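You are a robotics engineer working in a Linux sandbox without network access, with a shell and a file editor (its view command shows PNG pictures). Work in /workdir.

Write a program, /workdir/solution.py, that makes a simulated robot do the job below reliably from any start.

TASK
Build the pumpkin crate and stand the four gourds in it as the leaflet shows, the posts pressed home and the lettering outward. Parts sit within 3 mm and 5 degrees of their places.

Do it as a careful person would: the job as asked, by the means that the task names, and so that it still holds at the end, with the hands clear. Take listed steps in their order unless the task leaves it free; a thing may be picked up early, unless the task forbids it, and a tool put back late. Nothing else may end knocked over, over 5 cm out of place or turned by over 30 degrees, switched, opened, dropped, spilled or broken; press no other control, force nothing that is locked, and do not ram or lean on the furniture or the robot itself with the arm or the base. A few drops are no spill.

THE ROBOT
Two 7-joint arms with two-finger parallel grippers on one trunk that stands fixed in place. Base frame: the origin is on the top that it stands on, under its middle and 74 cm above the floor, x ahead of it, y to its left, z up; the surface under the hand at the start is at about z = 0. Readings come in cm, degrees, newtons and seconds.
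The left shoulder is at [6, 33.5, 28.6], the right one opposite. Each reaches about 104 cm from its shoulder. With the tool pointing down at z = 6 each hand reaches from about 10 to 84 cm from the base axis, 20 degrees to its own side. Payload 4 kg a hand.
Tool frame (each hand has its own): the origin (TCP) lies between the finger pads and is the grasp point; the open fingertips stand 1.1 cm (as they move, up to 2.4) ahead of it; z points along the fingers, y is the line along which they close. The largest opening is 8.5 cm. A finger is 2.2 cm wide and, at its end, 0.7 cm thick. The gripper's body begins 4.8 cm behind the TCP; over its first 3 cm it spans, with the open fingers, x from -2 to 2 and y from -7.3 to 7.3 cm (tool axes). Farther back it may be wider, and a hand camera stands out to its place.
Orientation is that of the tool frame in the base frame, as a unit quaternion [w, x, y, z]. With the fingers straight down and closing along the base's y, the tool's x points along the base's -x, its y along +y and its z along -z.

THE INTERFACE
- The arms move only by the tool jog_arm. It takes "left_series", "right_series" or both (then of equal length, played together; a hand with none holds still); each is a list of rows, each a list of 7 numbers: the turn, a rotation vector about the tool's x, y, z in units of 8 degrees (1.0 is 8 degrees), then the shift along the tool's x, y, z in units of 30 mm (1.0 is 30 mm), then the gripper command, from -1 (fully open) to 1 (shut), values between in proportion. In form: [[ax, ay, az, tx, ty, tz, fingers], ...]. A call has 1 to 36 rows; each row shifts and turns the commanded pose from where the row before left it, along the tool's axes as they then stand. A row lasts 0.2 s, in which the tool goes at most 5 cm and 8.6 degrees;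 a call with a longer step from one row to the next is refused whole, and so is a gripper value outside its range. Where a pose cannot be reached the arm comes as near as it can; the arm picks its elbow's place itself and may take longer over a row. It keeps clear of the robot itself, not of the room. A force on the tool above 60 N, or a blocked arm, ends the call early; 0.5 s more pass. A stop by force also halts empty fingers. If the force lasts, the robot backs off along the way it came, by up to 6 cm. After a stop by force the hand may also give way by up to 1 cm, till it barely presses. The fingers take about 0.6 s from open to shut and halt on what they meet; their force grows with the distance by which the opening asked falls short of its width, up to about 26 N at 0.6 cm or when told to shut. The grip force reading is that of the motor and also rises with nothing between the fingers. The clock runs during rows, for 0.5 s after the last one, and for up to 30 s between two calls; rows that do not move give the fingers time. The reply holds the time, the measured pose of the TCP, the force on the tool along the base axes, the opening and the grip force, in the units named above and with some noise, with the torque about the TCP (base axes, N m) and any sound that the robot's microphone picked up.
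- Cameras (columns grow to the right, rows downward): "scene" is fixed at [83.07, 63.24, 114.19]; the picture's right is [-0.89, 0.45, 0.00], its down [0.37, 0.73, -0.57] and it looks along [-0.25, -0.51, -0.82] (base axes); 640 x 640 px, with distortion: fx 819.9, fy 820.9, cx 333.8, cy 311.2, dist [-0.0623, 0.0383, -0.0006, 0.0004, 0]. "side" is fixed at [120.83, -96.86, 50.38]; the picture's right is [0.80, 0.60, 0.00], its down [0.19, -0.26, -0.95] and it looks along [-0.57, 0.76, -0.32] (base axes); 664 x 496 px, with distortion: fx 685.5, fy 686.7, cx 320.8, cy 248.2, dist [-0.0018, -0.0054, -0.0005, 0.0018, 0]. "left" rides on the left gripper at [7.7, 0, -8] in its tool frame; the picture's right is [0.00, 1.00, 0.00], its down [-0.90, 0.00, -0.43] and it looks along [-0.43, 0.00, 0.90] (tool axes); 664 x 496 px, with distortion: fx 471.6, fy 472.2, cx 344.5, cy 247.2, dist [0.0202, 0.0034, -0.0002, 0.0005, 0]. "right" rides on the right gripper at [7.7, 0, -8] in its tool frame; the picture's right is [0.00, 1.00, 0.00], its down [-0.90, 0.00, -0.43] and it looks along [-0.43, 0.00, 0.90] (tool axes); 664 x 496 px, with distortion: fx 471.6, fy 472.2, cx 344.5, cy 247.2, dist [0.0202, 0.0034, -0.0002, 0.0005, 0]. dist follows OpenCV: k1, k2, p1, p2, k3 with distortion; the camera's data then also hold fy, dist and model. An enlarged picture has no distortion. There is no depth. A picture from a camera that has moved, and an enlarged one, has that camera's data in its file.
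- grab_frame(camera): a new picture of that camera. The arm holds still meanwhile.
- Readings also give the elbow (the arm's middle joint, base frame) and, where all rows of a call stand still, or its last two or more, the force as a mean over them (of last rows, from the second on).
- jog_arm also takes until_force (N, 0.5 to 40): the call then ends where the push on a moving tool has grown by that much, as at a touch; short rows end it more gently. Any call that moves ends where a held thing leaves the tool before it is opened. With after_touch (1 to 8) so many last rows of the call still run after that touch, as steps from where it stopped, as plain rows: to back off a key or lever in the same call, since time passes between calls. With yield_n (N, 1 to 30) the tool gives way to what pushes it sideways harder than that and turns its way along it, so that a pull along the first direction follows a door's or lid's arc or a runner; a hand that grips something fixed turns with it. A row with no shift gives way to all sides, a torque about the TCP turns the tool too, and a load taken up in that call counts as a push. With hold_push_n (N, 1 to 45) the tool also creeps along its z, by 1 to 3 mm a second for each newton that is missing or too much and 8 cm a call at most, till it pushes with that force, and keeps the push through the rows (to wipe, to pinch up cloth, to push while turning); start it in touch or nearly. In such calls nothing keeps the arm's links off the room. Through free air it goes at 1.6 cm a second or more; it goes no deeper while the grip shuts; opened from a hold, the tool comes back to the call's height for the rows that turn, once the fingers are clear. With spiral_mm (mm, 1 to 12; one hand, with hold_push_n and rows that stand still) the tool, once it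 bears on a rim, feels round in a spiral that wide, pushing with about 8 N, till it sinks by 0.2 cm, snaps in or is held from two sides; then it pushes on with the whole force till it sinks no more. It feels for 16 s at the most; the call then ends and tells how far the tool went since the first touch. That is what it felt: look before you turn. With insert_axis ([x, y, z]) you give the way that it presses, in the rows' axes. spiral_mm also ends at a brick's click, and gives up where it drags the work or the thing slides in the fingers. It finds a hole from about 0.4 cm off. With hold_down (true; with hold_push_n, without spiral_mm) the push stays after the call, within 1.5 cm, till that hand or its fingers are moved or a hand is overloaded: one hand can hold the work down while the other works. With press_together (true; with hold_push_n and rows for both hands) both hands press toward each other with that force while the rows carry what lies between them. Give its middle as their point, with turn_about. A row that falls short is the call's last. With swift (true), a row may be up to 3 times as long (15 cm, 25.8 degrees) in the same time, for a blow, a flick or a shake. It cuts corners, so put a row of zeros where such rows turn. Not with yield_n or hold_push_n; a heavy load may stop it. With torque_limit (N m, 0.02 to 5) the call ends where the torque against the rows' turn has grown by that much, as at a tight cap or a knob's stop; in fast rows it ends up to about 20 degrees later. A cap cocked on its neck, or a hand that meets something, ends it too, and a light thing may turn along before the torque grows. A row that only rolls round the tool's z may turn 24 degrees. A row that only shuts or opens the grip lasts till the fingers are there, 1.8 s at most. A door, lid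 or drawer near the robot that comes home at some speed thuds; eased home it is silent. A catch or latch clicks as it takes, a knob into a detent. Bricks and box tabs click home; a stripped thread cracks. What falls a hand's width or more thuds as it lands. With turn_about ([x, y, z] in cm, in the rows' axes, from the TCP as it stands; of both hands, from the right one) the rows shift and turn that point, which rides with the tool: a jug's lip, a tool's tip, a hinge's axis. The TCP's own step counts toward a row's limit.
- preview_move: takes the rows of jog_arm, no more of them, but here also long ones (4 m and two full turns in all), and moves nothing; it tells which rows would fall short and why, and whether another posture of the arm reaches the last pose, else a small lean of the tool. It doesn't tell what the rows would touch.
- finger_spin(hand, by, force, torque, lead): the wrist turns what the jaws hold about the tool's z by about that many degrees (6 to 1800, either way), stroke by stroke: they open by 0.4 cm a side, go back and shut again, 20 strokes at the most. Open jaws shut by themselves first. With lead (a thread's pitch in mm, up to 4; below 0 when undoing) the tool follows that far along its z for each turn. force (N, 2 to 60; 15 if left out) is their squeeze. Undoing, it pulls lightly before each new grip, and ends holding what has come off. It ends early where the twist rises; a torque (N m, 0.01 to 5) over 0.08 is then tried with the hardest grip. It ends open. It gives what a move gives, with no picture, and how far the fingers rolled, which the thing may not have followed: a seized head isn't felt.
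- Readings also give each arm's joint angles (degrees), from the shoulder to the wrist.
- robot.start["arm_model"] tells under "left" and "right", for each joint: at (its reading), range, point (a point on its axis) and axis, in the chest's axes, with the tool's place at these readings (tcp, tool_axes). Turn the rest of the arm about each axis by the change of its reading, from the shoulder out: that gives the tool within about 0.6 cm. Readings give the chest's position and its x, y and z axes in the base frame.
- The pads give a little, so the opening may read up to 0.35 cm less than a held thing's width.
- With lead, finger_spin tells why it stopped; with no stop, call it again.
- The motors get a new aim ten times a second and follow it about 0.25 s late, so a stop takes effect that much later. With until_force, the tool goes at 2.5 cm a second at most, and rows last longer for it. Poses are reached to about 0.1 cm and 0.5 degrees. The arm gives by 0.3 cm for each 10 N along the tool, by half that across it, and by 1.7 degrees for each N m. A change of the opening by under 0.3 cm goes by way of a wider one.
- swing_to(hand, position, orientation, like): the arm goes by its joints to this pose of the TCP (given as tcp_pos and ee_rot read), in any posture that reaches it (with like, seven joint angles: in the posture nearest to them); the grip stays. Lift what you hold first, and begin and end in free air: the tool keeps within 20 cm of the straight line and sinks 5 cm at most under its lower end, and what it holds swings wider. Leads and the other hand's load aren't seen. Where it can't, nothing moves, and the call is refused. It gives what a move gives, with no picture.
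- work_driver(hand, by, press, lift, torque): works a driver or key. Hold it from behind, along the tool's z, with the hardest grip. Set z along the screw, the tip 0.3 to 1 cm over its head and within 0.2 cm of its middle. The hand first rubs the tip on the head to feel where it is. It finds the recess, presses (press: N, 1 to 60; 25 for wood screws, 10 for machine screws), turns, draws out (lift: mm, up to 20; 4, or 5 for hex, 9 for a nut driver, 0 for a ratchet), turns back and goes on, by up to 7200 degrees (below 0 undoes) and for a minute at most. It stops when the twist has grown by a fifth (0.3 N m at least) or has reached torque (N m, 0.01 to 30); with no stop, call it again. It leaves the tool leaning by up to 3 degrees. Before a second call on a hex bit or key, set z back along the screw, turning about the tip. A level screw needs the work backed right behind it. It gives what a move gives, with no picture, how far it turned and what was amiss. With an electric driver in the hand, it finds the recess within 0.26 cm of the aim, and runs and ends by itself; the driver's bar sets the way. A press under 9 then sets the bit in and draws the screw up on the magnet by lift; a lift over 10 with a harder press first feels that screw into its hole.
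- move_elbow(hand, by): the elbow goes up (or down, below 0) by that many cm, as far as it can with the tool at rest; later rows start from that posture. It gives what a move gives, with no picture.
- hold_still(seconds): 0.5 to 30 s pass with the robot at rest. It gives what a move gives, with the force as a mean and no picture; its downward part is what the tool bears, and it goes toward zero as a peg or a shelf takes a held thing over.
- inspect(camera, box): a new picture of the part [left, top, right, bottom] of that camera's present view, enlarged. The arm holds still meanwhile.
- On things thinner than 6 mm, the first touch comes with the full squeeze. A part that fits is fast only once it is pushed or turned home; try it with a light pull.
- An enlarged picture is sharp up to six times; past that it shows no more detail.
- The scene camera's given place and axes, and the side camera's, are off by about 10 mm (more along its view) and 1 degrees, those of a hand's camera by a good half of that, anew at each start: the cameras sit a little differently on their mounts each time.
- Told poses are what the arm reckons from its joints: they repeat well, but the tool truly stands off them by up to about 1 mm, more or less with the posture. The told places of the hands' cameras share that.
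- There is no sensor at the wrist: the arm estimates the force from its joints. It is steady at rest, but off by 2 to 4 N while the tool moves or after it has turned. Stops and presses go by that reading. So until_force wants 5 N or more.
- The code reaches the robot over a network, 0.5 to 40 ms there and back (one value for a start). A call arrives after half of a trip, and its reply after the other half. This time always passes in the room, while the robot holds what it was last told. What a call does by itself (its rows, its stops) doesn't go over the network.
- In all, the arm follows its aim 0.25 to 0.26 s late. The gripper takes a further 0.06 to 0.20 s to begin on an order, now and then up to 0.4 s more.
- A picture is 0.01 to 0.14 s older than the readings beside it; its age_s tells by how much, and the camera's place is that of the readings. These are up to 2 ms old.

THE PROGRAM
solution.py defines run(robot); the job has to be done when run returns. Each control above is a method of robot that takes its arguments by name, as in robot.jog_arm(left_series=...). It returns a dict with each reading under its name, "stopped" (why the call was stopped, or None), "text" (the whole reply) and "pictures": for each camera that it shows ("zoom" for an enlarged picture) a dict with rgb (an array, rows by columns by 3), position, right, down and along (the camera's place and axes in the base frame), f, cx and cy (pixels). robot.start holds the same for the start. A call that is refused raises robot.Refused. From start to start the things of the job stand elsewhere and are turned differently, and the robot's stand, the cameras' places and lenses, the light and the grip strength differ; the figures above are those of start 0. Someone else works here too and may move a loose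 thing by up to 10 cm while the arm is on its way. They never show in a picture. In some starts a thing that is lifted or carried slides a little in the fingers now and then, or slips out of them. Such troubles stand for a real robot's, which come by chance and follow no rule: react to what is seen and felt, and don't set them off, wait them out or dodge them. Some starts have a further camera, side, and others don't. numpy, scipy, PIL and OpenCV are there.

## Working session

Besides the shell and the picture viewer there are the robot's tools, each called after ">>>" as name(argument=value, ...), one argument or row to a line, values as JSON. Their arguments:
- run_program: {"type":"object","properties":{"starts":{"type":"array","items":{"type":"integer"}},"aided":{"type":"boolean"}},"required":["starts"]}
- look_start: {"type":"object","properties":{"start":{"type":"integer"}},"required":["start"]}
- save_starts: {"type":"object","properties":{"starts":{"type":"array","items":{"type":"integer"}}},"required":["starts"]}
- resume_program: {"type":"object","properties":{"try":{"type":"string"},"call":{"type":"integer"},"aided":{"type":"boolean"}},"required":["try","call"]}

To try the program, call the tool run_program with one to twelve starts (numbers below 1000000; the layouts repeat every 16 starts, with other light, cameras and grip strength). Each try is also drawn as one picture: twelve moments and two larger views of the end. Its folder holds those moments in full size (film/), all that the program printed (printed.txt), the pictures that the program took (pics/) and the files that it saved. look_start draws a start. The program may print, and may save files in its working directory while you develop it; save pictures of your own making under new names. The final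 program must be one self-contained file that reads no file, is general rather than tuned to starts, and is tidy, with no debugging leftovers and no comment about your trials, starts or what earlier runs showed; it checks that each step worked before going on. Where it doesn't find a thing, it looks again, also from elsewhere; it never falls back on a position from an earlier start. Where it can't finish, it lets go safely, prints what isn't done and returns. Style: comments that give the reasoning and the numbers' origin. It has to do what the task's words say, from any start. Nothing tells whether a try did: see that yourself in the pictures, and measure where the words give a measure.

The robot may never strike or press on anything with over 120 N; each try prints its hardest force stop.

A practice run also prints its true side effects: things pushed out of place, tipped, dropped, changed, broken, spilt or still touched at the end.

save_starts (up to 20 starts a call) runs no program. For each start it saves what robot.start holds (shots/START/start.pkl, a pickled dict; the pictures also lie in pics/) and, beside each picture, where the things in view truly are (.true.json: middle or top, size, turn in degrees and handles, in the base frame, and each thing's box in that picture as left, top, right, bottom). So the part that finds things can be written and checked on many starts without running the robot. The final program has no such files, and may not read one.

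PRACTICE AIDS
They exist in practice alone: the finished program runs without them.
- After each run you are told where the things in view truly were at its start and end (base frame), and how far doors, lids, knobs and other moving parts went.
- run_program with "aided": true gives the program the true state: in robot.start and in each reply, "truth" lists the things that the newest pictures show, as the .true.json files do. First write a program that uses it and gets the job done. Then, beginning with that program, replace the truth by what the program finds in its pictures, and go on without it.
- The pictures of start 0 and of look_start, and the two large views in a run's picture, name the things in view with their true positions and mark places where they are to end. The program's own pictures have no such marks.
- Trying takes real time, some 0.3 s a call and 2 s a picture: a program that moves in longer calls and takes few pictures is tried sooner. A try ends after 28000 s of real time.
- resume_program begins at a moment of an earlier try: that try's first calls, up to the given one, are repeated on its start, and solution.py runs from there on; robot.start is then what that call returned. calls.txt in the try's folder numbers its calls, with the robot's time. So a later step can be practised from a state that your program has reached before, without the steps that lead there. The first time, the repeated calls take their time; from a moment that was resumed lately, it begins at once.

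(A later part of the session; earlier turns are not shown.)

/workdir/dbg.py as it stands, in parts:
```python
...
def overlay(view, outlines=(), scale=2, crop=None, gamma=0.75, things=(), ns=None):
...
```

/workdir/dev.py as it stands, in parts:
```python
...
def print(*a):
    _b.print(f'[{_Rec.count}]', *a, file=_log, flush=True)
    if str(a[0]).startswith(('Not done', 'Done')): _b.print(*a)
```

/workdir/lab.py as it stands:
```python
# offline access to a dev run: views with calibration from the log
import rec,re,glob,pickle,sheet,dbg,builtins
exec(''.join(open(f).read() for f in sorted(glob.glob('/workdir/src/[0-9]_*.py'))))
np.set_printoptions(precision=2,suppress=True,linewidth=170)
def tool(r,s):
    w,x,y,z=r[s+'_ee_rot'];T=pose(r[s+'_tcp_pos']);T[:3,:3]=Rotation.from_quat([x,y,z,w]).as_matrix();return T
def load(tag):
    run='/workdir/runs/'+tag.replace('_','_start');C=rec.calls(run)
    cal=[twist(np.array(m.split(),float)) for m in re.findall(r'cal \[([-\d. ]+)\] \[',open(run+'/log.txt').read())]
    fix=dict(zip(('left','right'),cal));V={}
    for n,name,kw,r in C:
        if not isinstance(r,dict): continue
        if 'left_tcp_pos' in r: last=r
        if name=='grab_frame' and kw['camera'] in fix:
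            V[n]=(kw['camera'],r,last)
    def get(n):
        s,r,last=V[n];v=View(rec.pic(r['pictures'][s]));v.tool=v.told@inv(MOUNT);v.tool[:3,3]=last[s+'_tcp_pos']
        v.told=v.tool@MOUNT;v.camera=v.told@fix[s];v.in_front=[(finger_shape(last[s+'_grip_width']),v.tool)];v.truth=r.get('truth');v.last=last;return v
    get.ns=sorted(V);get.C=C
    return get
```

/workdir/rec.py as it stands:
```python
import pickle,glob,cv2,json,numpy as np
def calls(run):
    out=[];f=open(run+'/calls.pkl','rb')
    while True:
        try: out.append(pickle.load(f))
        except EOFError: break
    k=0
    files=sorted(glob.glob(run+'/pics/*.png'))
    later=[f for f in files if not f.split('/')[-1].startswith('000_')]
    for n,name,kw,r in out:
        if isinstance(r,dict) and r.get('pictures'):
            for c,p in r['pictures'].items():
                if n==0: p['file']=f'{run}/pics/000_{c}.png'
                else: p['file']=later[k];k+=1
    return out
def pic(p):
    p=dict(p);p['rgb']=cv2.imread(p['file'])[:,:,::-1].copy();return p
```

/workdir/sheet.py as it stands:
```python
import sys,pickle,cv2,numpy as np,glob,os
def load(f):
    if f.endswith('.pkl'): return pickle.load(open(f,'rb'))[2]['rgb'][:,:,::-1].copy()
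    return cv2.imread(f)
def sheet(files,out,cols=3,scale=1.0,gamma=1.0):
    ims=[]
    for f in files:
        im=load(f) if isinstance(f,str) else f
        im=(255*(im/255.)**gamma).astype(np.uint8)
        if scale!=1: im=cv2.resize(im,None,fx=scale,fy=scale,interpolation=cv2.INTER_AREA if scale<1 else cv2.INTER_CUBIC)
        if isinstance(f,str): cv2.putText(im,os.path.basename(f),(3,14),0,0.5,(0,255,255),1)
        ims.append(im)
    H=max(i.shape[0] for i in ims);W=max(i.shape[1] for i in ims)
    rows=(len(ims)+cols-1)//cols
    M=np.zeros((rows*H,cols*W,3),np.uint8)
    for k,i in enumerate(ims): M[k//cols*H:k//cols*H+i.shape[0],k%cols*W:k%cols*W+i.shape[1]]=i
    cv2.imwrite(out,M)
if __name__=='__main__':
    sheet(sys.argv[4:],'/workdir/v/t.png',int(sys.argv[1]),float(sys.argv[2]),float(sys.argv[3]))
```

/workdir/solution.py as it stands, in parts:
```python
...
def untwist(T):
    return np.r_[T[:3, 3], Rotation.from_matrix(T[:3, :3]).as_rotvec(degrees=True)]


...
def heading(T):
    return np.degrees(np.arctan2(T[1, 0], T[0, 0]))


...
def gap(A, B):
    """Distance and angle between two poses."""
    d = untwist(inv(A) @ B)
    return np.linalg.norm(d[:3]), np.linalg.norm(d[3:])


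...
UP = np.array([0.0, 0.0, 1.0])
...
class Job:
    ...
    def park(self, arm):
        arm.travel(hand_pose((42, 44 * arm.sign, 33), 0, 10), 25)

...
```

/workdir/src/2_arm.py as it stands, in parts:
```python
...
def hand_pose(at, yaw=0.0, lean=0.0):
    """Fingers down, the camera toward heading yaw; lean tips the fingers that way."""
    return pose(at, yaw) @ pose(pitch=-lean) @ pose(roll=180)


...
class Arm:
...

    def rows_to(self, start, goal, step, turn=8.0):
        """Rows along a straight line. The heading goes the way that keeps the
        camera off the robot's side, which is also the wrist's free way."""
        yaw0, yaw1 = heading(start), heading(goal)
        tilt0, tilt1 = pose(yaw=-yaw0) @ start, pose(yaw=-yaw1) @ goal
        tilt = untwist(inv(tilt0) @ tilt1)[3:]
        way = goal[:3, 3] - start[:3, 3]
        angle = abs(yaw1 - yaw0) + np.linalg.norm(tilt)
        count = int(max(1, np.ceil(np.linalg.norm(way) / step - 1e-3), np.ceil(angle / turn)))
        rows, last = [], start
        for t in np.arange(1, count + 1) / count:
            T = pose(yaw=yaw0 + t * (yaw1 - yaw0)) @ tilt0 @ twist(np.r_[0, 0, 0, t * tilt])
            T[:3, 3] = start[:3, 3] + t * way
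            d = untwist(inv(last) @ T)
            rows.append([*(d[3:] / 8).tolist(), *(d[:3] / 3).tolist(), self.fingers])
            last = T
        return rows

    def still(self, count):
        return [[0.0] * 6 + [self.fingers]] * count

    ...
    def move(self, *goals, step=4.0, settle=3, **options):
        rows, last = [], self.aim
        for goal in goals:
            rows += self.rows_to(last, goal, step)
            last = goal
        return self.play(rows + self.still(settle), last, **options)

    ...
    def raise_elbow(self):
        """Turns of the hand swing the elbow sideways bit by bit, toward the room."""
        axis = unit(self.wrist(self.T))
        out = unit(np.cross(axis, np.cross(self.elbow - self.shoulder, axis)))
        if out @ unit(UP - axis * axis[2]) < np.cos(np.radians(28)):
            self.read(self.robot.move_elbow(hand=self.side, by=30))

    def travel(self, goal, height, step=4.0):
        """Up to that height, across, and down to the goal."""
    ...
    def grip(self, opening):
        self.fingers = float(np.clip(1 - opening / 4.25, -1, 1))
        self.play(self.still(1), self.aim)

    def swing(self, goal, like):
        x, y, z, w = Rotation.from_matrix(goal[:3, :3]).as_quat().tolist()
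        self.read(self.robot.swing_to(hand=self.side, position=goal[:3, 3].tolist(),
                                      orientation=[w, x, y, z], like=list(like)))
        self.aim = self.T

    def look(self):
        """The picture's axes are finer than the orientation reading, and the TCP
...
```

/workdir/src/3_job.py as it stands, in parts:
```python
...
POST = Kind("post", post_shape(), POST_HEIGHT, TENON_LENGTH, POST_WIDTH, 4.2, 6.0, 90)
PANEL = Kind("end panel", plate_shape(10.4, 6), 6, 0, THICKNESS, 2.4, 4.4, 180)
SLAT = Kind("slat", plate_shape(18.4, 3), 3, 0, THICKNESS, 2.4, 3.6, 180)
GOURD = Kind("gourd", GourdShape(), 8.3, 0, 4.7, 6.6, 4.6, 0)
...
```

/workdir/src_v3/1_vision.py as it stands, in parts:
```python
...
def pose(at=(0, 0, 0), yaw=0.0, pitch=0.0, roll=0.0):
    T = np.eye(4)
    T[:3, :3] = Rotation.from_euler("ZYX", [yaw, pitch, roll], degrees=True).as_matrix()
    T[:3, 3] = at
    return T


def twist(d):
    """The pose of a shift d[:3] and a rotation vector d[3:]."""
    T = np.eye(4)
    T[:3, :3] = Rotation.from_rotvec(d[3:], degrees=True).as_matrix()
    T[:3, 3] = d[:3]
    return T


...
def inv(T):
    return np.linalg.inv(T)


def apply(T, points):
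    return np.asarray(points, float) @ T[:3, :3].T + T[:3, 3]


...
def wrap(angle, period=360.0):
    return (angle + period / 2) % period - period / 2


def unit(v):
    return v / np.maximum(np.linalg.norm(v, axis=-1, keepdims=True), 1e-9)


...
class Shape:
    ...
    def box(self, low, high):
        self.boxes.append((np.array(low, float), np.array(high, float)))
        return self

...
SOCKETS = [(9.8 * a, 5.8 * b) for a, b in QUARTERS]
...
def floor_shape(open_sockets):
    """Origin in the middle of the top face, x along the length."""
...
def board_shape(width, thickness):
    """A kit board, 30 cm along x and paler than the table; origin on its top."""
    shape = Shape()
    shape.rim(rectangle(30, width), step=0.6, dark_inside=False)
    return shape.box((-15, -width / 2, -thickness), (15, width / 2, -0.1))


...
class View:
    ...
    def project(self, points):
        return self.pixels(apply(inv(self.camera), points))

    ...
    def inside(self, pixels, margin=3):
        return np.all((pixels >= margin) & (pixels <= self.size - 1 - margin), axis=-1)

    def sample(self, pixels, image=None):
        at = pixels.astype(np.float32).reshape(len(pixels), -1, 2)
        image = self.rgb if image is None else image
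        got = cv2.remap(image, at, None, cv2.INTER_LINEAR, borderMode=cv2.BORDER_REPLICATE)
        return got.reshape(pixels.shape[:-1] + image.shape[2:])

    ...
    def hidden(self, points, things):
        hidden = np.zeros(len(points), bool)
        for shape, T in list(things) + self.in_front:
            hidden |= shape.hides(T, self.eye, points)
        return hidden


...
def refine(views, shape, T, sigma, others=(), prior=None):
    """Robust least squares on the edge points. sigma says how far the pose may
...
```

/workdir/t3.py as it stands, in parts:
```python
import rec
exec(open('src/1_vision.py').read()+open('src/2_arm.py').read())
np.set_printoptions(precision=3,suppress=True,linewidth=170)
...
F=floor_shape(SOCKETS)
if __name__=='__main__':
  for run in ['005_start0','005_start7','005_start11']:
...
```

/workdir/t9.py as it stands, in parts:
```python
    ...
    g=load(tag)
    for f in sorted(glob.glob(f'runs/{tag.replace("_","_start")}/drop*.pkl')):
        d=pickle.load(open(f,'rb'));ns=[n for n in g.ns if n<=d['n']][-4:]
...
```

View /workdir/v/t.png

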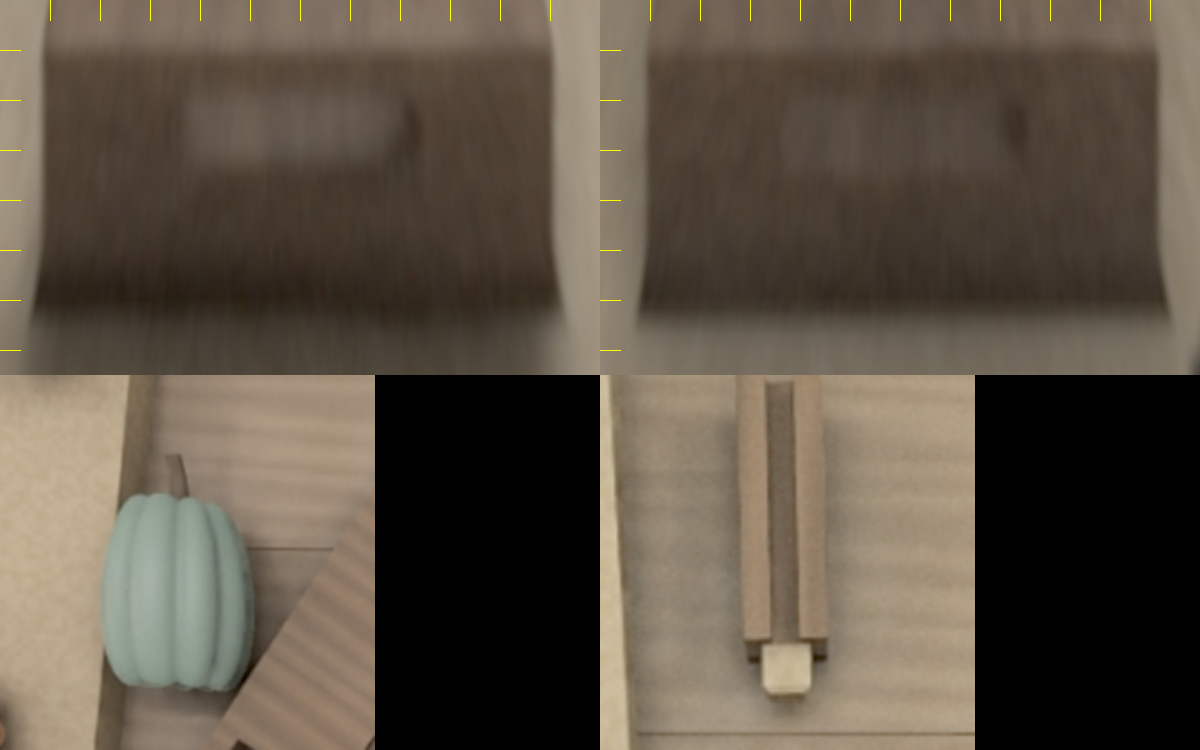

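```bash
cd /workdir && cat > finder.py <<'E'
def box_distance(points, shape, T):
    """From each point to the nearest of the shape's boxes; below 0 inside one."""
    low, high = np.array(shape.boxes).transpose(1, 0, 2)
    local = apply(inv(T), points)[..., None, :]
    out = np.maximum(low - local, local - high)
    return (np.linalg.norm(np.maximum(out, 0), axis=-1) + np.minimum(out.max(-1), 0)).min(-1)


class EdgeMap:
    """The straight edges of a view: as a list, and as maps of how near each pixel is
    to an edge of each direction."""

    DIRECTIONS = 16

    def __init__(self, view):
        self.view = view
        # In red, the teal paint stands out from the wood as well as shadows do.
        red = cv2.GaussianBlur(view.rgb[..., 0], (0, 0), 0.6)
        red = np.clip(255 * (red / np.percentile(red, 99)) ** 0.7, 0, 255).astype(np.uint8)
        found = cv2.createLineSegmentDetector(quant=1.2).detect(red)[0]
        ends = np.zeros((0, 2, 2)) if found is None else found.reshape(-1, 2, 2).astype(float)
        way = ends[:, 1] - ends[:, 0]
        ends, way = ends[np.linalg.norm(way, axis=1) > 7], way[np.linalg.norm(way, axis=1) > 7]
        along = ends[:, :1] + np.linspace(0.1, 0.9, 9)[:, None] * way[:, None]
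        across = 1.5 * unit(way)[:, None, ::-1] * [1, -1]
        a, b = view.sample(along + across).mean(1), view.sample(along - across).mean(1)
        contrast = np.abs(a - b).max(1) / ((a + b).mean(1) / 2 + 15)
        self.ends = ends[(contrast > 0.06) & (np.linalg.norm(way, axis=1) > 20)]
        self.maps = np.zeros((self.DIRECTIONS, *red.shape), np.float32)
        for k in range(self.DIRECTIONS):
            near = np.abs(wrap(self.direction(way) - k, self.DIRECTIONS)) <= 1
            for level, worth in ((0.05, 0.6), (0.12, 1.0)):
                blank = np.ones(red.shape, np.uint8)
                cv2.polylines(blank, list(np.rint(ends[near & (contrast > level)]).astype(np.int32)), False, 0)
                distance = cv2.distanceTransform(blank, cv2.DIST_L2, 3)
                self.maps[k] = np.maximum(self.maps[k], worth / (1 + (np.minimum(distance, 99) / 2.5) ** 4))
        columns, rows = np.meshgrid(*(np.arange(0, n, 4) for n in view.size))
        covered = view.hidden(view.eye + 20 * view.rays(np.c_[columns.ravel(), rows.ravel()]), ())
        self.open = ~covered.reshape(rows.shape)

    def direction(self, way):
        return np.arctan2(way[..., 1], way[..., 0]) / np.pi * self.DIRECTIONS

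    def read(self, points, tangents):
        """For edge points in the room: how well the picture bears each out, and how
        much that counts (nothing if it's out of sight or seen end on)."""
        at = self.view.project(points)
        way = self.view.project(points + tangents) - at
        x, y = np.moveaxis(np.rint(np.clip(at, 0, self.view.size - 1)).astype(int), -1, 0)
        weight = self.view.inside(at) * self.open[y // 4, x // 4] * np.minimum(np.linalg.norm(way, axis=-1) / 10, 1)
        return self.maps[np.rint(self.direction(way)).astype(int) % self.DIRECTIONS, y, x], weight


def lines_in_space(maps, unexplained, count):
    """The clearest straight edges in the room, as pairs of end points: each edge of one
    picture is crossed with each of another, and the others must bear the result out."""
    rays = [m.view.rays(m.ends).reshape(-1, 2, 3) for m in maps]
    lines = []
    for i, k in itertools.permutations(range(len(maps)), 2):
        eye, other = maps[i].view.eye, maps[k].view.eye
        planes = unit(np.cross(rays[k][:, 0], rays[k][:, 1]))
        slant = np.einsum("aex,bx->abe", rays[i], planes)
        a, b = np.nonzero((np.abs(slant) > 0.08).all(-1))
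        ends = eye + rays[i][a] * ((planes[b] @ (other - eye))[:, None] / slant[a, b])[..., None]
        sight = unit(ends.mean(1) - other)
        keep = ((sight[:, None] * rays[k][b]).sum(-1).min(1) > (rays[k][b, 0] * rays[k][b, 1]).sum(-1))
        keep &= ((ends[..., 2] > -0.2) & (ends[..., 2] < 15)).all(1)
        lines.append(ends[keep])
    lines = np.concatenate(lines)
    way = lines[:, 1] - lines[:, 0]
    points = lines[:, :1] + np.linspace(0, 1, 10)[:, None] * way[:, None]
    keep = unexplained(points).mean(1) > 0.5
    lines, way, points = lines[keep], way[keep], points[keep]
    score = sum(((value - 0.55) * weight).mean(1) for value, weight in (m.read(points, unit(way)[:, None]) for m in maps))
    score *= np.minimum(np.linalg.norm(way, axis=1), 12)
    best = []
    while len(best) < count and len(score) and score.max() > 0:
        best.append(lines[score.argmax()])
        aside = np.cross(lines - best[-1][0], unit(best[-1][1] - best[-1][0]))
        score[np.linalg.norm(aside, axis=-1).max(1) < 0.5] = 0
    return best


def poses_on_line(line, edges):
    """All poses that lay one of these edges (pairs of points) along the line."""
    def frame(a, b):
        return pose((a + b) / 2) @ twist(np.r_[0, 0, 0, Rotation.align_vectors([b - a], [(1, 0, 0)])[0].as_rotvec(degrees=True)])

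    rolls = np.array([pose(roll=angle) for angle in range(0, 360, 8)])
    poses = []
    for a, b in np.array(edges, float):
        play = max(np.linalg.norm(b - a) - np.linalg.norm(line[1] - line[0]), 0) / 2 + 0.3
        for shift in np.linspace(-play, play, int(2 * play / 0.35) + 2):
            poses += [frame(*ends) @ pose((shift, 0, 0)) @ rolls @ inv(frame(a, b)) for ends in (line, line[::-1])]
    return np.concatenate(poses)


def search_space(views, shape, long_edges, unexplained):
    """Likely poses of a straight-edged thing that may lie anywhere and any way up."""
    maps = [EdgeMap(view) for view in views]
    e = shape.edges[np.argsort(shape.edges[:, 0] * 7.3 % 1 + shape.edges[:, 2] * 3.1 % 1)]
    e = shape.edges[np.linspace(0, len(shape.edges) - 1, 90).astype(int)]
    found = []
    for line in lines_in_space(maps, unexplained, 25):
        poses = poses_on_line(line, long_edges)
        points, tangents, face1, face2 = (np.einsum("nij,mj->nmi", poses[:, :3, :3], e[:, k:k + 3]) for k in (0, 3, 6, 9))
        points += poses[:, None, :3, 3]
        keep = points[..., 2].min(1) > -0.4
        if not keep.any():
            continue
        poses, points, tangents, face1, face2 = (x[keep] for x in (poses, points, tangents, face1, face2))
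        score = 0
        for m in maps:
            value, weight = m.read(points, tangents)
            facing = np.maximum(*(((m.view.eye - points) * face).sum(-1) for face in (face1, face2))) > 0
            score += ((value - 0.35) * weight * facing).sum(1)
        order = np.argsort(-score)[:200]
        order = order[unexplained(points[order]).mean(1) > 0.4]
        found += [(score[k], poses[k]) for k in order[:1]]
    return [T for _, T in sorted(found, key=lambda f: -f[0])]
E
cat > t11.py <<'E'
from lab import *
import itertools,time,sys
exec(open('finder.py').read())
K={k.name:k for k in (POST,PANEL,SLAT,GOURD)}
c=GourdShape;GOURD.shape.box((-2.1,-2.1,1),(2.1,2.1,6)).box((-1.6,-1.6,0),(1.6,1.6,6.9)).box((-.5,-.5,6),(.5,.5,8.3))
def cases(tags):
    for tag in tags:
        g=load(tag)
        for f in sorted(glob.glob(f'runs/{tag.replace("_","_start")}/drop*.pkl')):
            d=pickle.load(open(f,'rb'));ns=[n for n in g.ns if n<=d['n']][-d.get('views',4):]
            yield tag,d,ns,g
def things(d):
    return [(K[n].shape,T) for n,c,T,p in d['parts']]+[(board_shape(19,1.8),d['boards'][0]),(board_shape(21.5,1.5),d['boards'][1]),(floor_shape(SOCKETS),d['floor'])]
if __name__=='__main__':
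  ims=[]
  for tag,d,ns,g in cases(sys.argv[1].split(',')):
    kind=K[d['kind']]
    if kind is GOURD: continue
    vs=[g(n) for n in ns];oth=things(d);t0=time.time()
    def unexplained(P):
        ok=(P[...,2]>.3)&(np.linalg.norm(P[...,:2]-d['before'][:2,3],axis=-1)<25)&(P[...,0]>28)
        for s,T in oth: ok&=box_distance(P,s,T)>.35
        return ok
    L=kind.shape.boxes[0][1][0]
    edges=[[(1.1,1.1,0),(1.1,1.1,6.8)],[(1.1,.35,0),(1.1,.35,6.8)]] if kind is POST else [[(-L,.3,0),(L,.3,0)]]
    Ts=search_space(vs,kind.shape,edges,unexplained);t1=time.time()
    fs=[refine(vs,kind.shape,T,[1,1,1,8,8,8],oth) for T in Ts[:8]]
    fs=[refine(vs,kind.shape,f.T,[1,1,1,8,8,8],oth) for f in fs]
    if not fs: print(tag,d['kind'],'none');continue
    k=max(range(len(fs)),key=lambda k:fs[k].count*fs[k].share);f=fs[k]
    c=apply(f.T,(0,0,(kind.top-kind.below)/2))
    tr=min((t for v in vs for t in v.truth if kind.name in t['name']),key=lambda t:np.linalg.norm(t['centre']-c))
    print(tag,ns[-1],d['kind'],d['colour'],'rank',k,round(f.share,2),f.count,c,c-tr['centre'],'tilt',round(np.degrees(np.arccos(f.T[2,2]))),tr['tilt'],round(t1-t0,1),round(time.time()-t1,1))
    o=max(f.outlines,key=lambda o:o.count);im=dbg.overlay(o.view,[o],1.3,40);s=330/max(im.shape[:2]);ims.append(cv2.resize(im,None,fx=s,fy=s))
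  sheet.sheet(ims,'v/t.png',4,1)
E
python t11.py 012_1,012_2,012_5,012_7
```

```text
012_1 93 post None rank 1 0.91 533 [63.43 18.89  4.86] [ 0.03  0.09 -0.04] tilt 21 21 10.0 3.7
012_1 144 end panel None rank 0 0.72 147 [ 48.65 -22.35   8.45] [10.15  4.45  4.95] tilt 7 0 7.7 2.3
012_1 168 slat None rank 1 0.81 443 [60.43 -8.51  1.1 ] [ 0.03 -0.01  0.  ] tilt 89 91 14.5 3.2
012_1 196 slat teal rank 1 0.85 267 [ 58.34 -26.42   2.53] [-0.16  0.08  0.53] tilt 178 0 10.7 2.2
012_2 94 post None rank 0 0.68 448 [59.05 19.72  5.68] [ 0.15 -0.08  1.08] tilt 179 0 6.9 2.7
012_2 141 end panel None rank 5 0.57 144 [ 45.96 -27.48   7.76] [12.86  3.72  4.26] tilt 161 0 7.7 2.0
012_2 165 slat None rank 1 0.76 457 [ 59.07 -30.18   1.75] [ 0.97  1.02 -0.25] tilt 71 0 12.9 2.7
012_2 200 slat teal rank 0 0.92 450 [ 45.09 -18.68   8.22] [-0.01  0.02 -0.08] tilt 141 39 12.7 2.2
012_5 96 post None rank 1 0.68 403 [60.66 11.07  1.13] [-0.04 -0.33  0.03] tilt 91 90 7.8 3.1
012_5 143 end panel None rank 2 0.89 356 [ 42.77 -21.32   4.52] [ 0.07 -0.02  0.02] tilt 180 0 8.3 2.3
012_5 167 slat None rank 3 0.64 377 [ 62.99 -28.88   3.53] [-0.61 -0.58  1.53] tilt 179 0 13.6 2.5
012_5 203 slat teal rank 6 0.92 436 [41.04 -3.07  3.32] [0.04 0.03 0.02] tilt 180 0 23.4 4.6
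012_7 95 post None rank 1 0.91 590 [62.95 16.39  5.78] [-0.05 -0.01 -0.02] tilt 0 0 17.4 6.7
012_7 142 end panel None rank 0 0.6 248 [ 39.71 -17.65   1.52] [-0.09 -0.05  0.42] tilt 108 77 13.6 3.5
012_7 169 slat None rank 0 0.87 442 [ 62.87 -16.57   2.52] [-0.03  0.03 -0.08] tilt 173 7 23.3 4.1
012_7 204 slat teal rank 5 0.89 467 [ 53.98 -23.44   1.82] [-0.02 -0.04  0.02] tilt 87 90 22.0 3.9
```

View /workdir/v/t.png

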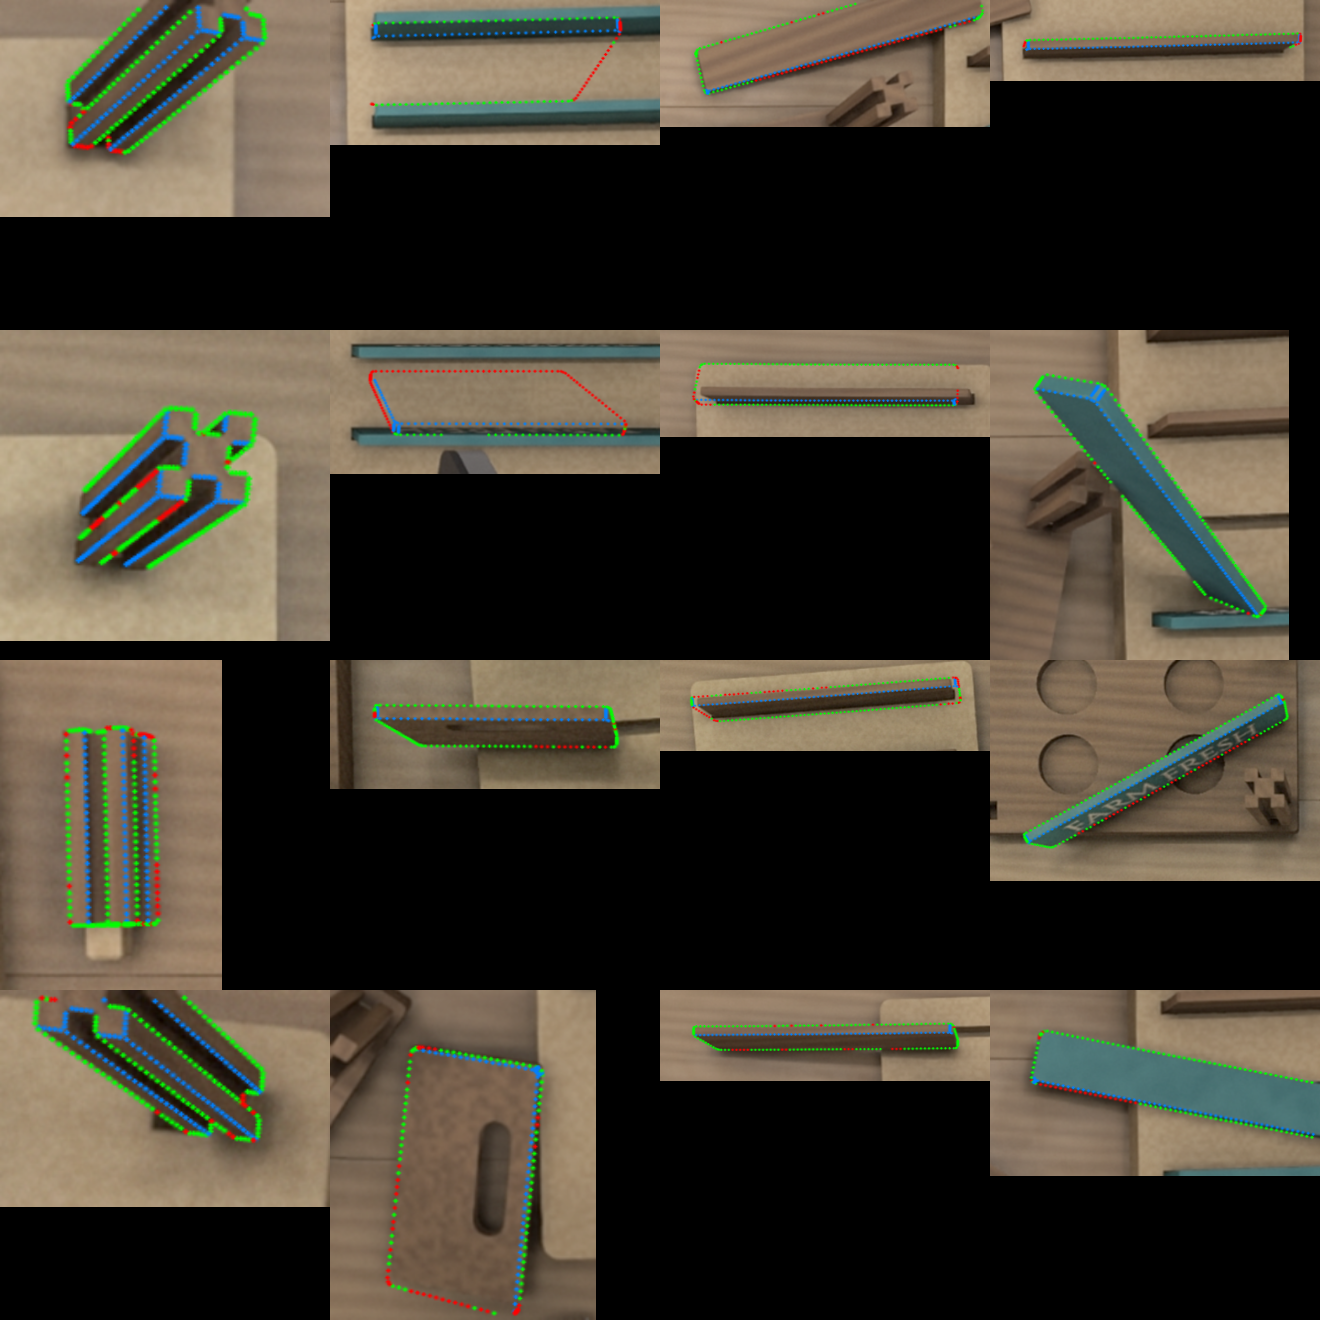

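```bash
cd /workdir && python - <<'E'
import re
s=open('src/2_arm.py').read()
a=s.index('    def rows_to(');b=s.index('    def still(')
s=s[:a]+'''    def angles(self, T):
        """T's heading, and its tilt from fingers-down as a rotation vector that turns
        with the heading. The wrist's free range is a full turn, short of 10 degrees,
        about a heading of 35 degrees toward the other arm's side."""
        tilt = unit(np.cross(-UP, T[:3, 2])) * np.degrees(np.arccos(np.clip(-T[2, 2], -1, 1)))
        yaw = wrap(heading(twist(np.r_[0, 0, 0, -tilt]) @ T) + 35 * self.sign) - 35 * self.sign
        return np.r_[yaw, apply(pose(yaw=-yaw), tilt)]

    def rows_to(self, start, goal, step, turn=8.0):
        """Rows along a straight line, turning the way that the wrist is free to."""
        first, way = self.angles(start), goal[:3, 3] - start[:3, 3]
        change = self.angles(goal) - first
        if gap(start, goal)[1] < 20:
            change[0] = wrap(change[0])
        angle = abs(change[0]) + np.linalg.norm(change[1:])
        count = int(max(1, np.ceil(np.linalg.norm(way) / step - 1e-3), np.ceil(angle / turn)))
        rows, last = [], start
        for t in np.arange(1, count + 1) / count:
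            yaw, *tilt = first + t * change
            T = pose(start[:3, 3] + t * way, yaw) @ twist(np.r_[0, 0, 0, tilt]) @ pose(roll=180)
            d = untwist(inv(last) @ T)
            rows.append([*(d[3:] / 8).tolist(), *(d[:3] / 3).tolist(), self.fingers])
            last = T
        return rows

'''+s[b:]
open('src/2_arm.py','w').write(s)
E
cat > e7.py <<'E'


def run(robot):
    j = Job(robot); L, R = j.left, j.right
    for arm in (L, R):
        arm.swing(hand_pose((42, 34 * arm.sign, 33), 0, 10), (0, 15, 0, 90, 0, 70, -10))
    def st(tag, a):
        print(tag, a.T[:3, 3], np.round(gap(a.T, a.aim), 2), robot.last[a.side + '_joint angles'], a.elbow, a.force, a.stopped)
    def pv(a, *goals):
        rows, last = [], a.aim
        for g in goals: rows += a.rows_to(last, g, 15, 30); last = g
        r = robot.preview_move(**{a.side + '_series': rows}); print('PV', len(rows), {k: v for k, v in r.items()})
    pv(L, hand_pose((50, 30, 22), 0, 70)); pv(L, hand_pose((90, 30, 22), 0, 0)); pv(L, hand_pose((50, 30, 22), 140, 0)); pv(L, hand_pose((50, 30, 22), -210, 0))
    pv(L, hand_pose((50, 30, 22), 170, -70)); pv(L, hand_pose((50, 30, 22), -90, 70))
    L0 = hand_pose((52, -2, 22), -70, 90)
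    L.move(hand_pose((48, 10, 25), -70, 90)); st('pre', L); L.raise_elbow(); st('elbow', L)
    L.grip(2.4); L.move(L0); st('L0', L)
    for a in (-90, -180, -90, 0, 90, 180, 90):
        cur = untwist(inv(L0) @ L.aim)[5] if a == 999 else getattr(j, 'a', 0)
        L.move(*[L0 @ pose(yaw=x) for x in np.linspace(cur, a, 13)[1:]]); j.a = a; st(f'roll {a}', L)
    R.grip(7.2)
    P = L0 @ pose((0, 0, 4.9))
    for yaw in (-70, 110):
        R.travel(hand_pose(P[:3, 3] + (0, 0, 12), yaw), 34); st('R over', R)
        R.move(hand_pose(P[:3, 3] + (0, 0, 1.6), yaw), step=1, until_force=10); st('R down', R); print(robot.last['text'][:300])
        R.look(); robot.grab_frame(camera='scene')
        R.move(hand_pose(P[:3, 3] + (0, 0, 14), yaw))
    R.travel(hand_pose(P[:3, 3] + (0, 0, 14), -70), 36); R.grip(2.4)
    L.move(*[L0 @ pose(yaw=x) for x in np.linspace(90, 0, 13)[1:]]); st('roll 0', L)
    R.move(hand_pose(P[:3, 3] + (0, 0, 1.4), -70), step=1, until_force=10); st('R down', R); print(robot.last['text'][:300])
    R.look(); robot.grab_frame(camera='scene')
    L.move(L0 @ pose((0, 0, -5))); st('L back', L); L.move(L0); st('L in', L);  L.move(L0 @ pose((0, 0, -8)))
    j.park(R); L.move(hand_pose((42, 44, 33), 0, 10)); st('park', L)
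    for yaw, lean in ((-40, 70), (0, 70), (-70, 70), (140, -65), (-200, -65), (110, -65), (30, 70)):
        L.move(hand_pose((52, 40, 22), yaw, lean)); L.raise_elbow(); L.move(hand_pose((52, 40, 20), yaw, lean)); st(f'set {yaw} {lean}', L)
        pv(L, hand_pose((52, 40, 6), yaw, lean))
        L.aim = L.T; L.move(hand_pose((50, 40, 25), 0, 0)); L.raise_elbow()
E
cat src/[0-9]_*.py e7.py dev.py > solution.py; python - <<'E'
import rec,glob
for run in sorted(glob.glob('/workdir/runs/01[12]_*')):
    for n,name,kw,r in rec.calls(run):
        t=[t for t in (r.get('truth') or []) if 'leaf' in t['name']] if isinstance(r,dict) else []
        if t: print(run[-11:],t[0]['centre'],t[0]['size'],t[0]['yaw'],t[0]['foot_top_z']);break
E
```

```text
011_start10 [17.1, -2.7, 13.3] [42.0, 19.3, 26.5] 94.0 [0.0, 26.5]
011_start11 [18.6, 3.3, 13.3] [42.0, 19.3, 26.5] 94.0 [0.0, 26.5]
011_start12 [18.3, -1.6, 13.3] [42.0, 19.3, 26.5] 92.0 [0.0, 26.5]
011_start13 [18.4, 3.1, 13.3] [42.0, 19.3, 26.5] 89.0 [0.0, 26.5]
011_start14 [18.1, 4.3, 13.3] [42.0, 19.3, 26.5] 86.0 [0.0, 26.5]
011_start15 [18.5, -2.9, 13.3] [42.0, 19.3, 26.5] 95.0 [0.0, 26.5]
011_start18 [18.4, -2.2, 13.3] [42.0, 19.3, 26.5] 91.0 [0.0, 26.5]
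011_start20 [16.8, 4.4, 13.3] [42.0, 19.3, 26.5] 89.0 [0.0, 26.5]
/011_start3 [19.2, -5.8, 13.3] [42.0, 19.3, 26.5] 94.0 [0.0, 26.5]
/011_start6 [17.6, -2.7, 13.3] [42.0, 19.3, 26.5] 89.0 [0.0, 26.5]
/011_start7 [19.6, -4.4, 13.3] [42.0, 19.3, 26.5] 101.0 [0.0, 26.5]
/011_start9 [19.4, -4.0, 13.3] [42.0, 19.3, 26.5] 97.0 [0.0, 26.5]
/012_start1 [18.4, 0.0, 13.3] [42.0, 19.3, 26.5] 94.0 [0.0, 26.5]
012_start11 [18.6, 3.3, 13.3] [42.0, 19.3, 26.5] 94.0 [0.0, 26.5]
012_start13 [18.4, 3.1, 13.3] [42.0, 19.3, 26.5] 89.0 [0.0, 26.5]
012_start14 [18.1, 4.3, 13.3] [42.0, 19.3, 26.5] 86.0 [0.0, 26.5]
/012_start2 [18.4, -2.2, 13.3] [42.0, 19.3, 26.5] 91.0 [0.0, 26.5]
/012_start5 [18.7, -0.4, 13.3] [42.0, 19.3, 26.5] 97.0 [0.0, 26.5]
/012_start7 [19.6, -4.4, 13.3] [42.0, 19.3, 26.5] 101.0 [0.0, 26.5]
/012_start8 [19.6, -3.3, 13.3] [42.0, 19.3, 26.5] 98.0 [0.0, 26.5]
```

>>> run_program(
  starts=[0],
)

```text
start 0: the program ran to its end; ended at 242 s after 86 calls; force stops 0; side effects: none; picture: runs/013_start0/film.png
truly, at the start (base frame, cm): crate floor middle [47.4, -0.5, 0.9], turned 83.0 degrees; plain slat middle [64.3, -31.2, 2.0], turned 80.0 degrees; lettered slat middle [54.5, -29.5, 2.0], turned 80.0 degrees; crate end panel middle [44.6, -27.8, 3.5], turned 80.0 degrees; plain slat middle [59.4, -30.4, 2.0], turned 80.0 degrees; lettered slat middle [49.6, -28.7, 2.0], turned 80.0 degrees; crate end panel middle [39.7, -27.0, 3.5], turned 80.0 degrees; resin gourd middle [50.7, 20.4, 6.0], turned 87.0 degrees; resin gourd middle [51.2, 29.4, 6.0], turned 157.0 degrees; resin gourd middle [42.2, 20.9, 6.0], turned -133.0 degrees; resin gourd middle [42.7, 29.9, 6.0], turned -63.0 degrees; grooved corner post middle [65.2, 19.6, 4.6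], turned 87.0 degrees; grooved corner post middle [65.7, 28.6, 4.6], turned 87.0 degrees; grooved corner post middle [58.7, 19.9, 4.6], turned 87.0 degrees; grooved corner post middle [59.2, 28.9, 4.6], turned 87.0 degrees; slotted slat board middle [52.0, -29.1, 0.8], turned 80.0 degrees
truly, at the end (base frame, cm): crate floor middle [47.4, -0.5, 0.9], turned 83.0 degrees; plain slat middle [64.3, -31.2, 2.0], turned 80.0 degrees; lettered slat middle [54.5, -29.5, 2.0], turned 80.0 degrees; crate end panel middle [44.6, -27.8, 3.5], turned 80.0 degrees; plain slat middle [59.4, -30.4, 2.0], turned 80.0 degrees; lettered slat middle [49.6, -28.7, 2.0], turned 80.0 degrees; crate end panel middle [39.7, -27.0, 3.5], turned 80.0 degrees; resin gourd middle [50.7, 20.4, 6.0], turned 87.0 degrees; resin gourd middle [51.2, 29.4, 6.0], turned 157.0 degrees; resin gourd middle [42.2, 20.9, 6.0], turned -133.0 degrees; resin gourd middle [42.7, 29.9, 6.0], turned -63.0 degrees; grooved corner post middle [65.2, 19.6, 4.6], turned 87.0 degrees; grooved corner post middle [65.7, 28.6, 4.6], turned 87.0 degrees; grooved corner post middle [58.7, 19.9, 4.6], turned 87.0 degrees; grooved corner post middle [59.2, 28.9, 4.6], turned 87.0 degrees; crate post board middle [53.4, 24.8, 0.9], turned 87.0 degrees
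```

```bash
cd /workdir && cut -c1-620 runs/013_start0/log.txt; ls runs/013_start0/pics | grep png; python sheet.py 3 0.75 0.7 $(ls runs/013_start0/pics/*.png | grep -v 000_ | grep scene)
```

```text
[3] PV 3 {'stopped': None, 'text': 'left hand would fall short: row 3 (row 3: joint 4 at its end (1 is at the shoulder); short by 4.4 cm and 18.0 degrees; no clear posture reaches the last pose from here; it does with the tool turned by [10.0, 0.0, 28.0] degrees about the base axes)', 'left hand would fall short': 'row 3 (row 3: joint 4 at its end (1 is at the shoulder); short by 4.4 cm and 18.0 degrees; no clear posture reaches the last pose from here; it does with the tool turned by [10.0, 0.0, 28.0] degrees about the base axes)', 'pictures': {}}
[4] PV 4 {'stopped': None, 'text': 'left hand would fall short: row 3, 4 (row 3: joint 4 at its end (1 is at the shoulder); short by 2.2 cm and 1.0 degrees; no clear posture reaches the last pose from here)', 'left hand would fall short': 'row 3, 4 (row 3: joint 4 at its end (1 is at the shoulder); short by 2.2 cm and 1.0 degrees; no clear posture reaches the last pose from here)', 'pictures': {}}
[5] PV 6 {'stopped': None, 'text': 'every row is in reach', 'every row is in reach': '', 'pictures': {}}
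[6] PV 8 {'stopped': None, 'text': 'every row is in reach', 'every row is in reach': '', 'pictures': {}}
[7] PV 9 {'stopped': None, 'text': 'left hand would fall short: row 8, 9 (row 8: joint 4 at its end (1 is at the shoulder); short by 0.5 cm and 8.0 degrees; no clear posture reaches the last pose from here; it does with the tool turned by [-10.0, 2.0, -28.0] degrees about the base axes)', 'left hand would fall short': 'row 8, 9 (row 8: joint 4 at its end (1 is at the shoulder); short by 0.5 cm and 8.0 degrees; no clear posture reaches the last pose from here; it does with the tool turned by [-10.0, 2.0, -28.0] degrees about the base axes)', 'pictures': {}}
[8] PV 5 {'stopped': None, 'text': 'every row is in reach', 'every row is in reach': '', 'pictures': {}}
[9] pre [48.13 10.   25.07] [0.15 0.51] [9.7, 51.6, 28.2, 131.8, -102.8, 111.2, 175.3] [38.81 28.01 54.5 ] [-0.9 -1.5 -1.6] None
[9] elbow [48.13 10.   25.07] [0.15 0.51] [9.7, 51.6, 28.2, 131.8, -102.8, 111.2, 175.3] [38.81 28.01 54.5 ] [-0.9 -1.5 -1.6] None
[11] L0 [52.2  -1.97 22.16] [0.26 0.2 ] [21.9, 54.7, 17.1, 123.1, -123.4, 99.9, 169.8] [38.21 20.7  52.7 ] [-2.9 -2.1 -2.8] None
[13] roll -90 [52.24 -1.97 22.11] [0.27 0.63] [9.1, 53.9, -0.5, 122.7, -119.8, 88.2, 87.7] [39.72 28.19 53.41] [-4.4 -2.1  1.3] None
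[15] roll -180 [52.23 -1.91 22.21] [0.32 0.62] [-2.1, 55.5, -15.7, 122.3, -117.4, 77.3, 3.5] [40.52 34.82 52.59] [-6.9 -0.6  2.4] None
[17] roll -90 [52.2  -1.96 22.1 ] [0.23 0.53] [9.2, 54.0, -0.4, 122.7, -119.8, 88.3, 87.4] [39.71 28.12 53.3 ] [-5.4 -1.8  1.3] None
[19] roll 0 [52.18 -1.94 22.13] [0.23 0.28] [21.8, 54.8, 17.0, 123.1, -123.5, 100.0, 169.8] [38.22 20.68 52.7 ] [-1.5 -1.4 -3.3] None
[21] roll 90 [54.56 -4.37 23.61] [ 3.84 44.71] [55.1, 68.6, 66.0, 121.3, -145.8, 117.6, 175.4] [29.31  1.19 43.41] [ 1.7 -1.6 -3.1] None
[23] roll 180 [56.01 -7.16 24.44] [ 6.98 87.02] [66.6, 96.1, 100.7, 120.8, -175.4, 117.7, 175.3] [23.79 -4.81 23.51] [ 3.6  0.3 -2.4] None
[25] roll 90 [56.05 -7.17 24.44] [ 7.01 86.66] [60.2, 61.3, 63.4, 120.7, -144.3, 101.3, 134.0] [25.2   1.19 48.3 ] [-0.7 -2.2 -2.4] None
[27] R over [53.74 -6.6  33.95] [0.08 0.42] [29.5, 33.3, 1.1, 54.6, -0.2, 92.1, -98.8] [ 26.39 -22.1   63.8 ] [-1.7  0.4  6. ] None
[28] R down [54.08 -6.52 27.1 ] [0. 0.] [29.6, 33.4, 1.3, 67.1, -0.4, 78.0, -98.6] [ 26.41 -22.02  63.71] [-1.7  0.2  1.6] stopped in row 9 (right hand): the force on the tool changed by as much as was asked (hand on the other arm); the commanded pose now lies on the row's line, as far along as the tool got
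[28] time_s: 95.0
left_tcp_pos: [55.9, -7.21, 24.04]
left_ee_rot: [0.318, 0.637, -0.42, 0.563]
left_contact_force: [-0.5, -1.4, -4.0]
left_moment: [-0.19, 0.02, 0.23]
left_grip_width: 2.44
left_gripper_force: 0.2
left_joint angles: [60.0, 61.6, 62.8, 120.8, -144.7, 101.6, 134.0]
left_elbow: [25.4, 1.1, 4
[33] R over [53.73 -6.55 34.02] [0.08 0.4 ] [13.4, 37.7, -36.1, 52.8, 21.1, 95.1, 68.1] [ 30.9  -27.69  62.1 ] [-0.5  0.1 -0.7] None
[34] R down [53.81 -6.54 26.78] [0. 0.] [11.1, 38.4, -35.7, 65.6, 21.3, 81.7, 66.1] [ 31.49 -28.71  61.81] [-0.4  0.3  2.3] stopped in row 10 (right hand): the force on the tool changed by as much as was asked (hand on the other arm); the commanded pose now lies on the row's line, as far along as the tool got
[34] time_s: 108.1
left_tcp_pos: [55.73, -7.29, 23.58]
left_ee_rot: [0.32, 0.638, -0.417, 0.562]
left_contact_force: [-0.1, -1.4, -4.8]
left_moment: [-0.29, 0.07, -0.05]
left_grip_width: 2.44
left_gripper_force: 0.1
left_joint angles: [59.9, 62.0, 62.1, 121.0, -145.1, 101.9, 134.1]
left_elbow: [25.59, 1.
[42] roll 0 [55.75 -7.29 23.55] [ 6.67 87.58] [45.2, 49.1, 36.5, 120.3, -136.8, 86.9, 62.8] [29.11 10.7  55.79] [-4.1 -2.8  0.8] None
[43] R down [53.6  -6.74 30.34] [0. 0.] [29.6, 33.3, 1.7, 61.2, -0.8, 85.7, -97.9] [ 26.32 -21.99  63.69] [ 0.2 -0.9  3.2] stopped in row 7 (right hand): the force on the tool changed by as much as was asked (hand on the other arm); the commanded pose now lies on the row's line, as far along as the tool got
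[43] time_s: 130.4
left_tcp_pos: [55.76, -7.2, 23.26]
left_ee_rot: [0.625, 0.746, 0.154, 0.17]
left_contact_force: [-4.5, 0.3, -1.4]
left_moment: [0.19, -0.03, 0.61]
left_grip_width: 2.4
left_gripper_force: 0.1
left_joint angles: [44.8, 49.7, 36.2, 120.4, -137.1, 87.7, 63.3]
left_elbow: [29.41, 10.7, 55.
[46] L back [53.51 -2.78 24.05] [ 6.68 87.6 ] [41.1, 47.4, 38.1, 126.9, -131.5, 93.0, 66.7] [30.01 12.98 56.81] [-5.  -1.6  0.3] None
[47] L in [55.71 -7.14 23.23] [ 6.46 87.6 ] [44.9, 49.7, 36.3, 120.5, -137.1, 87.8, 63.2] [29.41 10.61 55.48] [-4.9  0.3 -1.3] None
[50] park [46.19 31.57 25.24] [15.24 71.97] [-33.6, 66.6, -55.0, 56.5, 0.7, 117.7, -28.2] [37.51 54.89 45.79] [-5.9 -1.5  3.1] None
[53] set -40 70 [42.25 19.3  14.29] [23.58 72.23] [-32.7, 42.5, -11.1, 135.5, -83.6, 55.2, 96.7] [29.6 48.8 59.7] [-5.  -3.   0.6] None
[54] PV 1 {'stopped': None, 'text': 'left hand would fall short: row 1 (row 1: joint 4 at its end (1 is at the shoulder); short by 8.0 cm and 0.0 degrees; no clear posture reaches the last pose from here; it does with the tool turned by [-10.0, 2.0, -11.0] degrees about the base axes)', 'left hand would fall short': 'row 1 (row 1: joint 4 at its end (1 is at the shoulder); short by 8.0 cm and 0.0 degrees; no clear posture reaches the last pose from here; it does with the tool turned by [-10.0, 2.0, -11.0] degrees about the base axes)', 'pictures': {}}
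[58] set 0 70 [51.62 39.98 22.58] [ 2.61 13.28] [-67.6, 29.1, -63.6, 144.9, -14.0, -36.7, 36.8] [12.8  51.79 65.59] [-0.5 -1.4 -1.3] None
[59] PV 1 {'stopped': None, 'text': 'left hand would fall short: row 1 (row 1: joint 4 at its end (1 is at the shoulder); short by 13.9 cm and 0.0 degrees; no clear posture reaches the last pose from here; it does with the tool turned by [-6.0, 11.0, -9.0] degrees about the base axes)', 'left hand would fall short': 'row 1 (row 1: joint 4 at its end (1 is at the shoulder); short by 13.9 cm and 0.0 degrees; no clear posture reaches the last pose from here; it does with the tool turned by [-6.0, 11.0, -9.0] degrees about the base axes)', 'pictures': {}}
[63] set -70 70 [52.04 39.98 20.01] [0.05 0.27] [-53.0, 50.3, -15.1, 95.5, -52.4, 78.4, 142.8] [24.89 59.1  55.61] [-2.3 -2.2 -0.1] None
[64] PV 1 {'stopped': None, 'text': 'every row is in reach', 'every row is in reach': '', 'pictures': {}}
[67] set 140 -65 [51.97 39.94 20.05] [0.08 0.23] [-21.5, 39.1, 33.8, 126.1, -89.7, 85.5, -20.3] [30.69 43.4  61.01] [-4.5 -1.2  1.9] None
[68] PV 1 {'stopped': None, 'text': 'every row is in reach', 'every row is in reach': '', 'pictures': {}}
[73] set -200 -65 [51.97 40.1  22.29] [ 2.29 24.62] [-68.4, 39.8, -76.7, 145.1, 145.0, 48.4, 55.7] [14.81 58.01 61.31] [ 4.6 -0.8  0.2] None
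[74] PV 1 {'stopped': None, 'text': 'left hand would fall short: row 1 (row 1: joint 4 at its end (1 is at the shoulder); short by 13.6 cm and 0.0 degrees; no clear posture reaches the last pose from here; it does with the tool turned by [-8.0, 0.0, -13.0] degrees about the base axes)', 'left hand would fall short': 'row 1 (row 1: joint 4 at its end (1 is at the shoulder); short by 13.6 cm and 0.0 degrees; no clear posture reaches the last pose from here; it does with the tool turned by [-8.0, 0.0, -13.0] degrees about the base axes)', 'pictures': {}}
[78] set 110 -65 [52.1  40.05 20.1 ] [0.15 0.51] [-53.6, 47.2, -17.8, 96.0, -48.9, 74.0, -41.9] [23.8 58.1 57.3] [-7.3 -1.7  1.9] None
[79] PV 1 {'stopped': None, 'text': 'every row is in reach', 'every row is in reach': '', 'pictures': {}}
[83] set 30 70 [52.11 39.79 21.44] [1.46 7.19] [-33.2, 65.0, -85.8, 145.0, 121.3, 114.9, -135.1] [37.07 54.7  46.91] [ 1.6 -1.1 -0.4] None
[84] PV 1 {'stopped': None, 'text': 'left hand would fall short: row 1 (row 1: joint 4, 6 at its end (1 is at the shoulder); short by 12.9 cm and 0.0 degrees; no clear posture reaches the last pose from here; it does with the tool turned by [6.0, 3.0, 13.0] degrees about the base axes)', 'left hand would fall short': 'row 1 (row 1: joint 4, 6 at its end (1 is at the shoulder); short by 12.9 cm and 0.0 degrees; no clear posture reaches the last pose from here; it does with the tool turned by [6.0, 3.0, 13.0] degrees about the base axes)', 'pictures': {}}
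[86] real time 234
000_left.png
000_right.png
000_scene.png
000_side.png
040_right.png
041_scene.png
048_right.png
049_scene.png
059_right.png
060_scene.png
```

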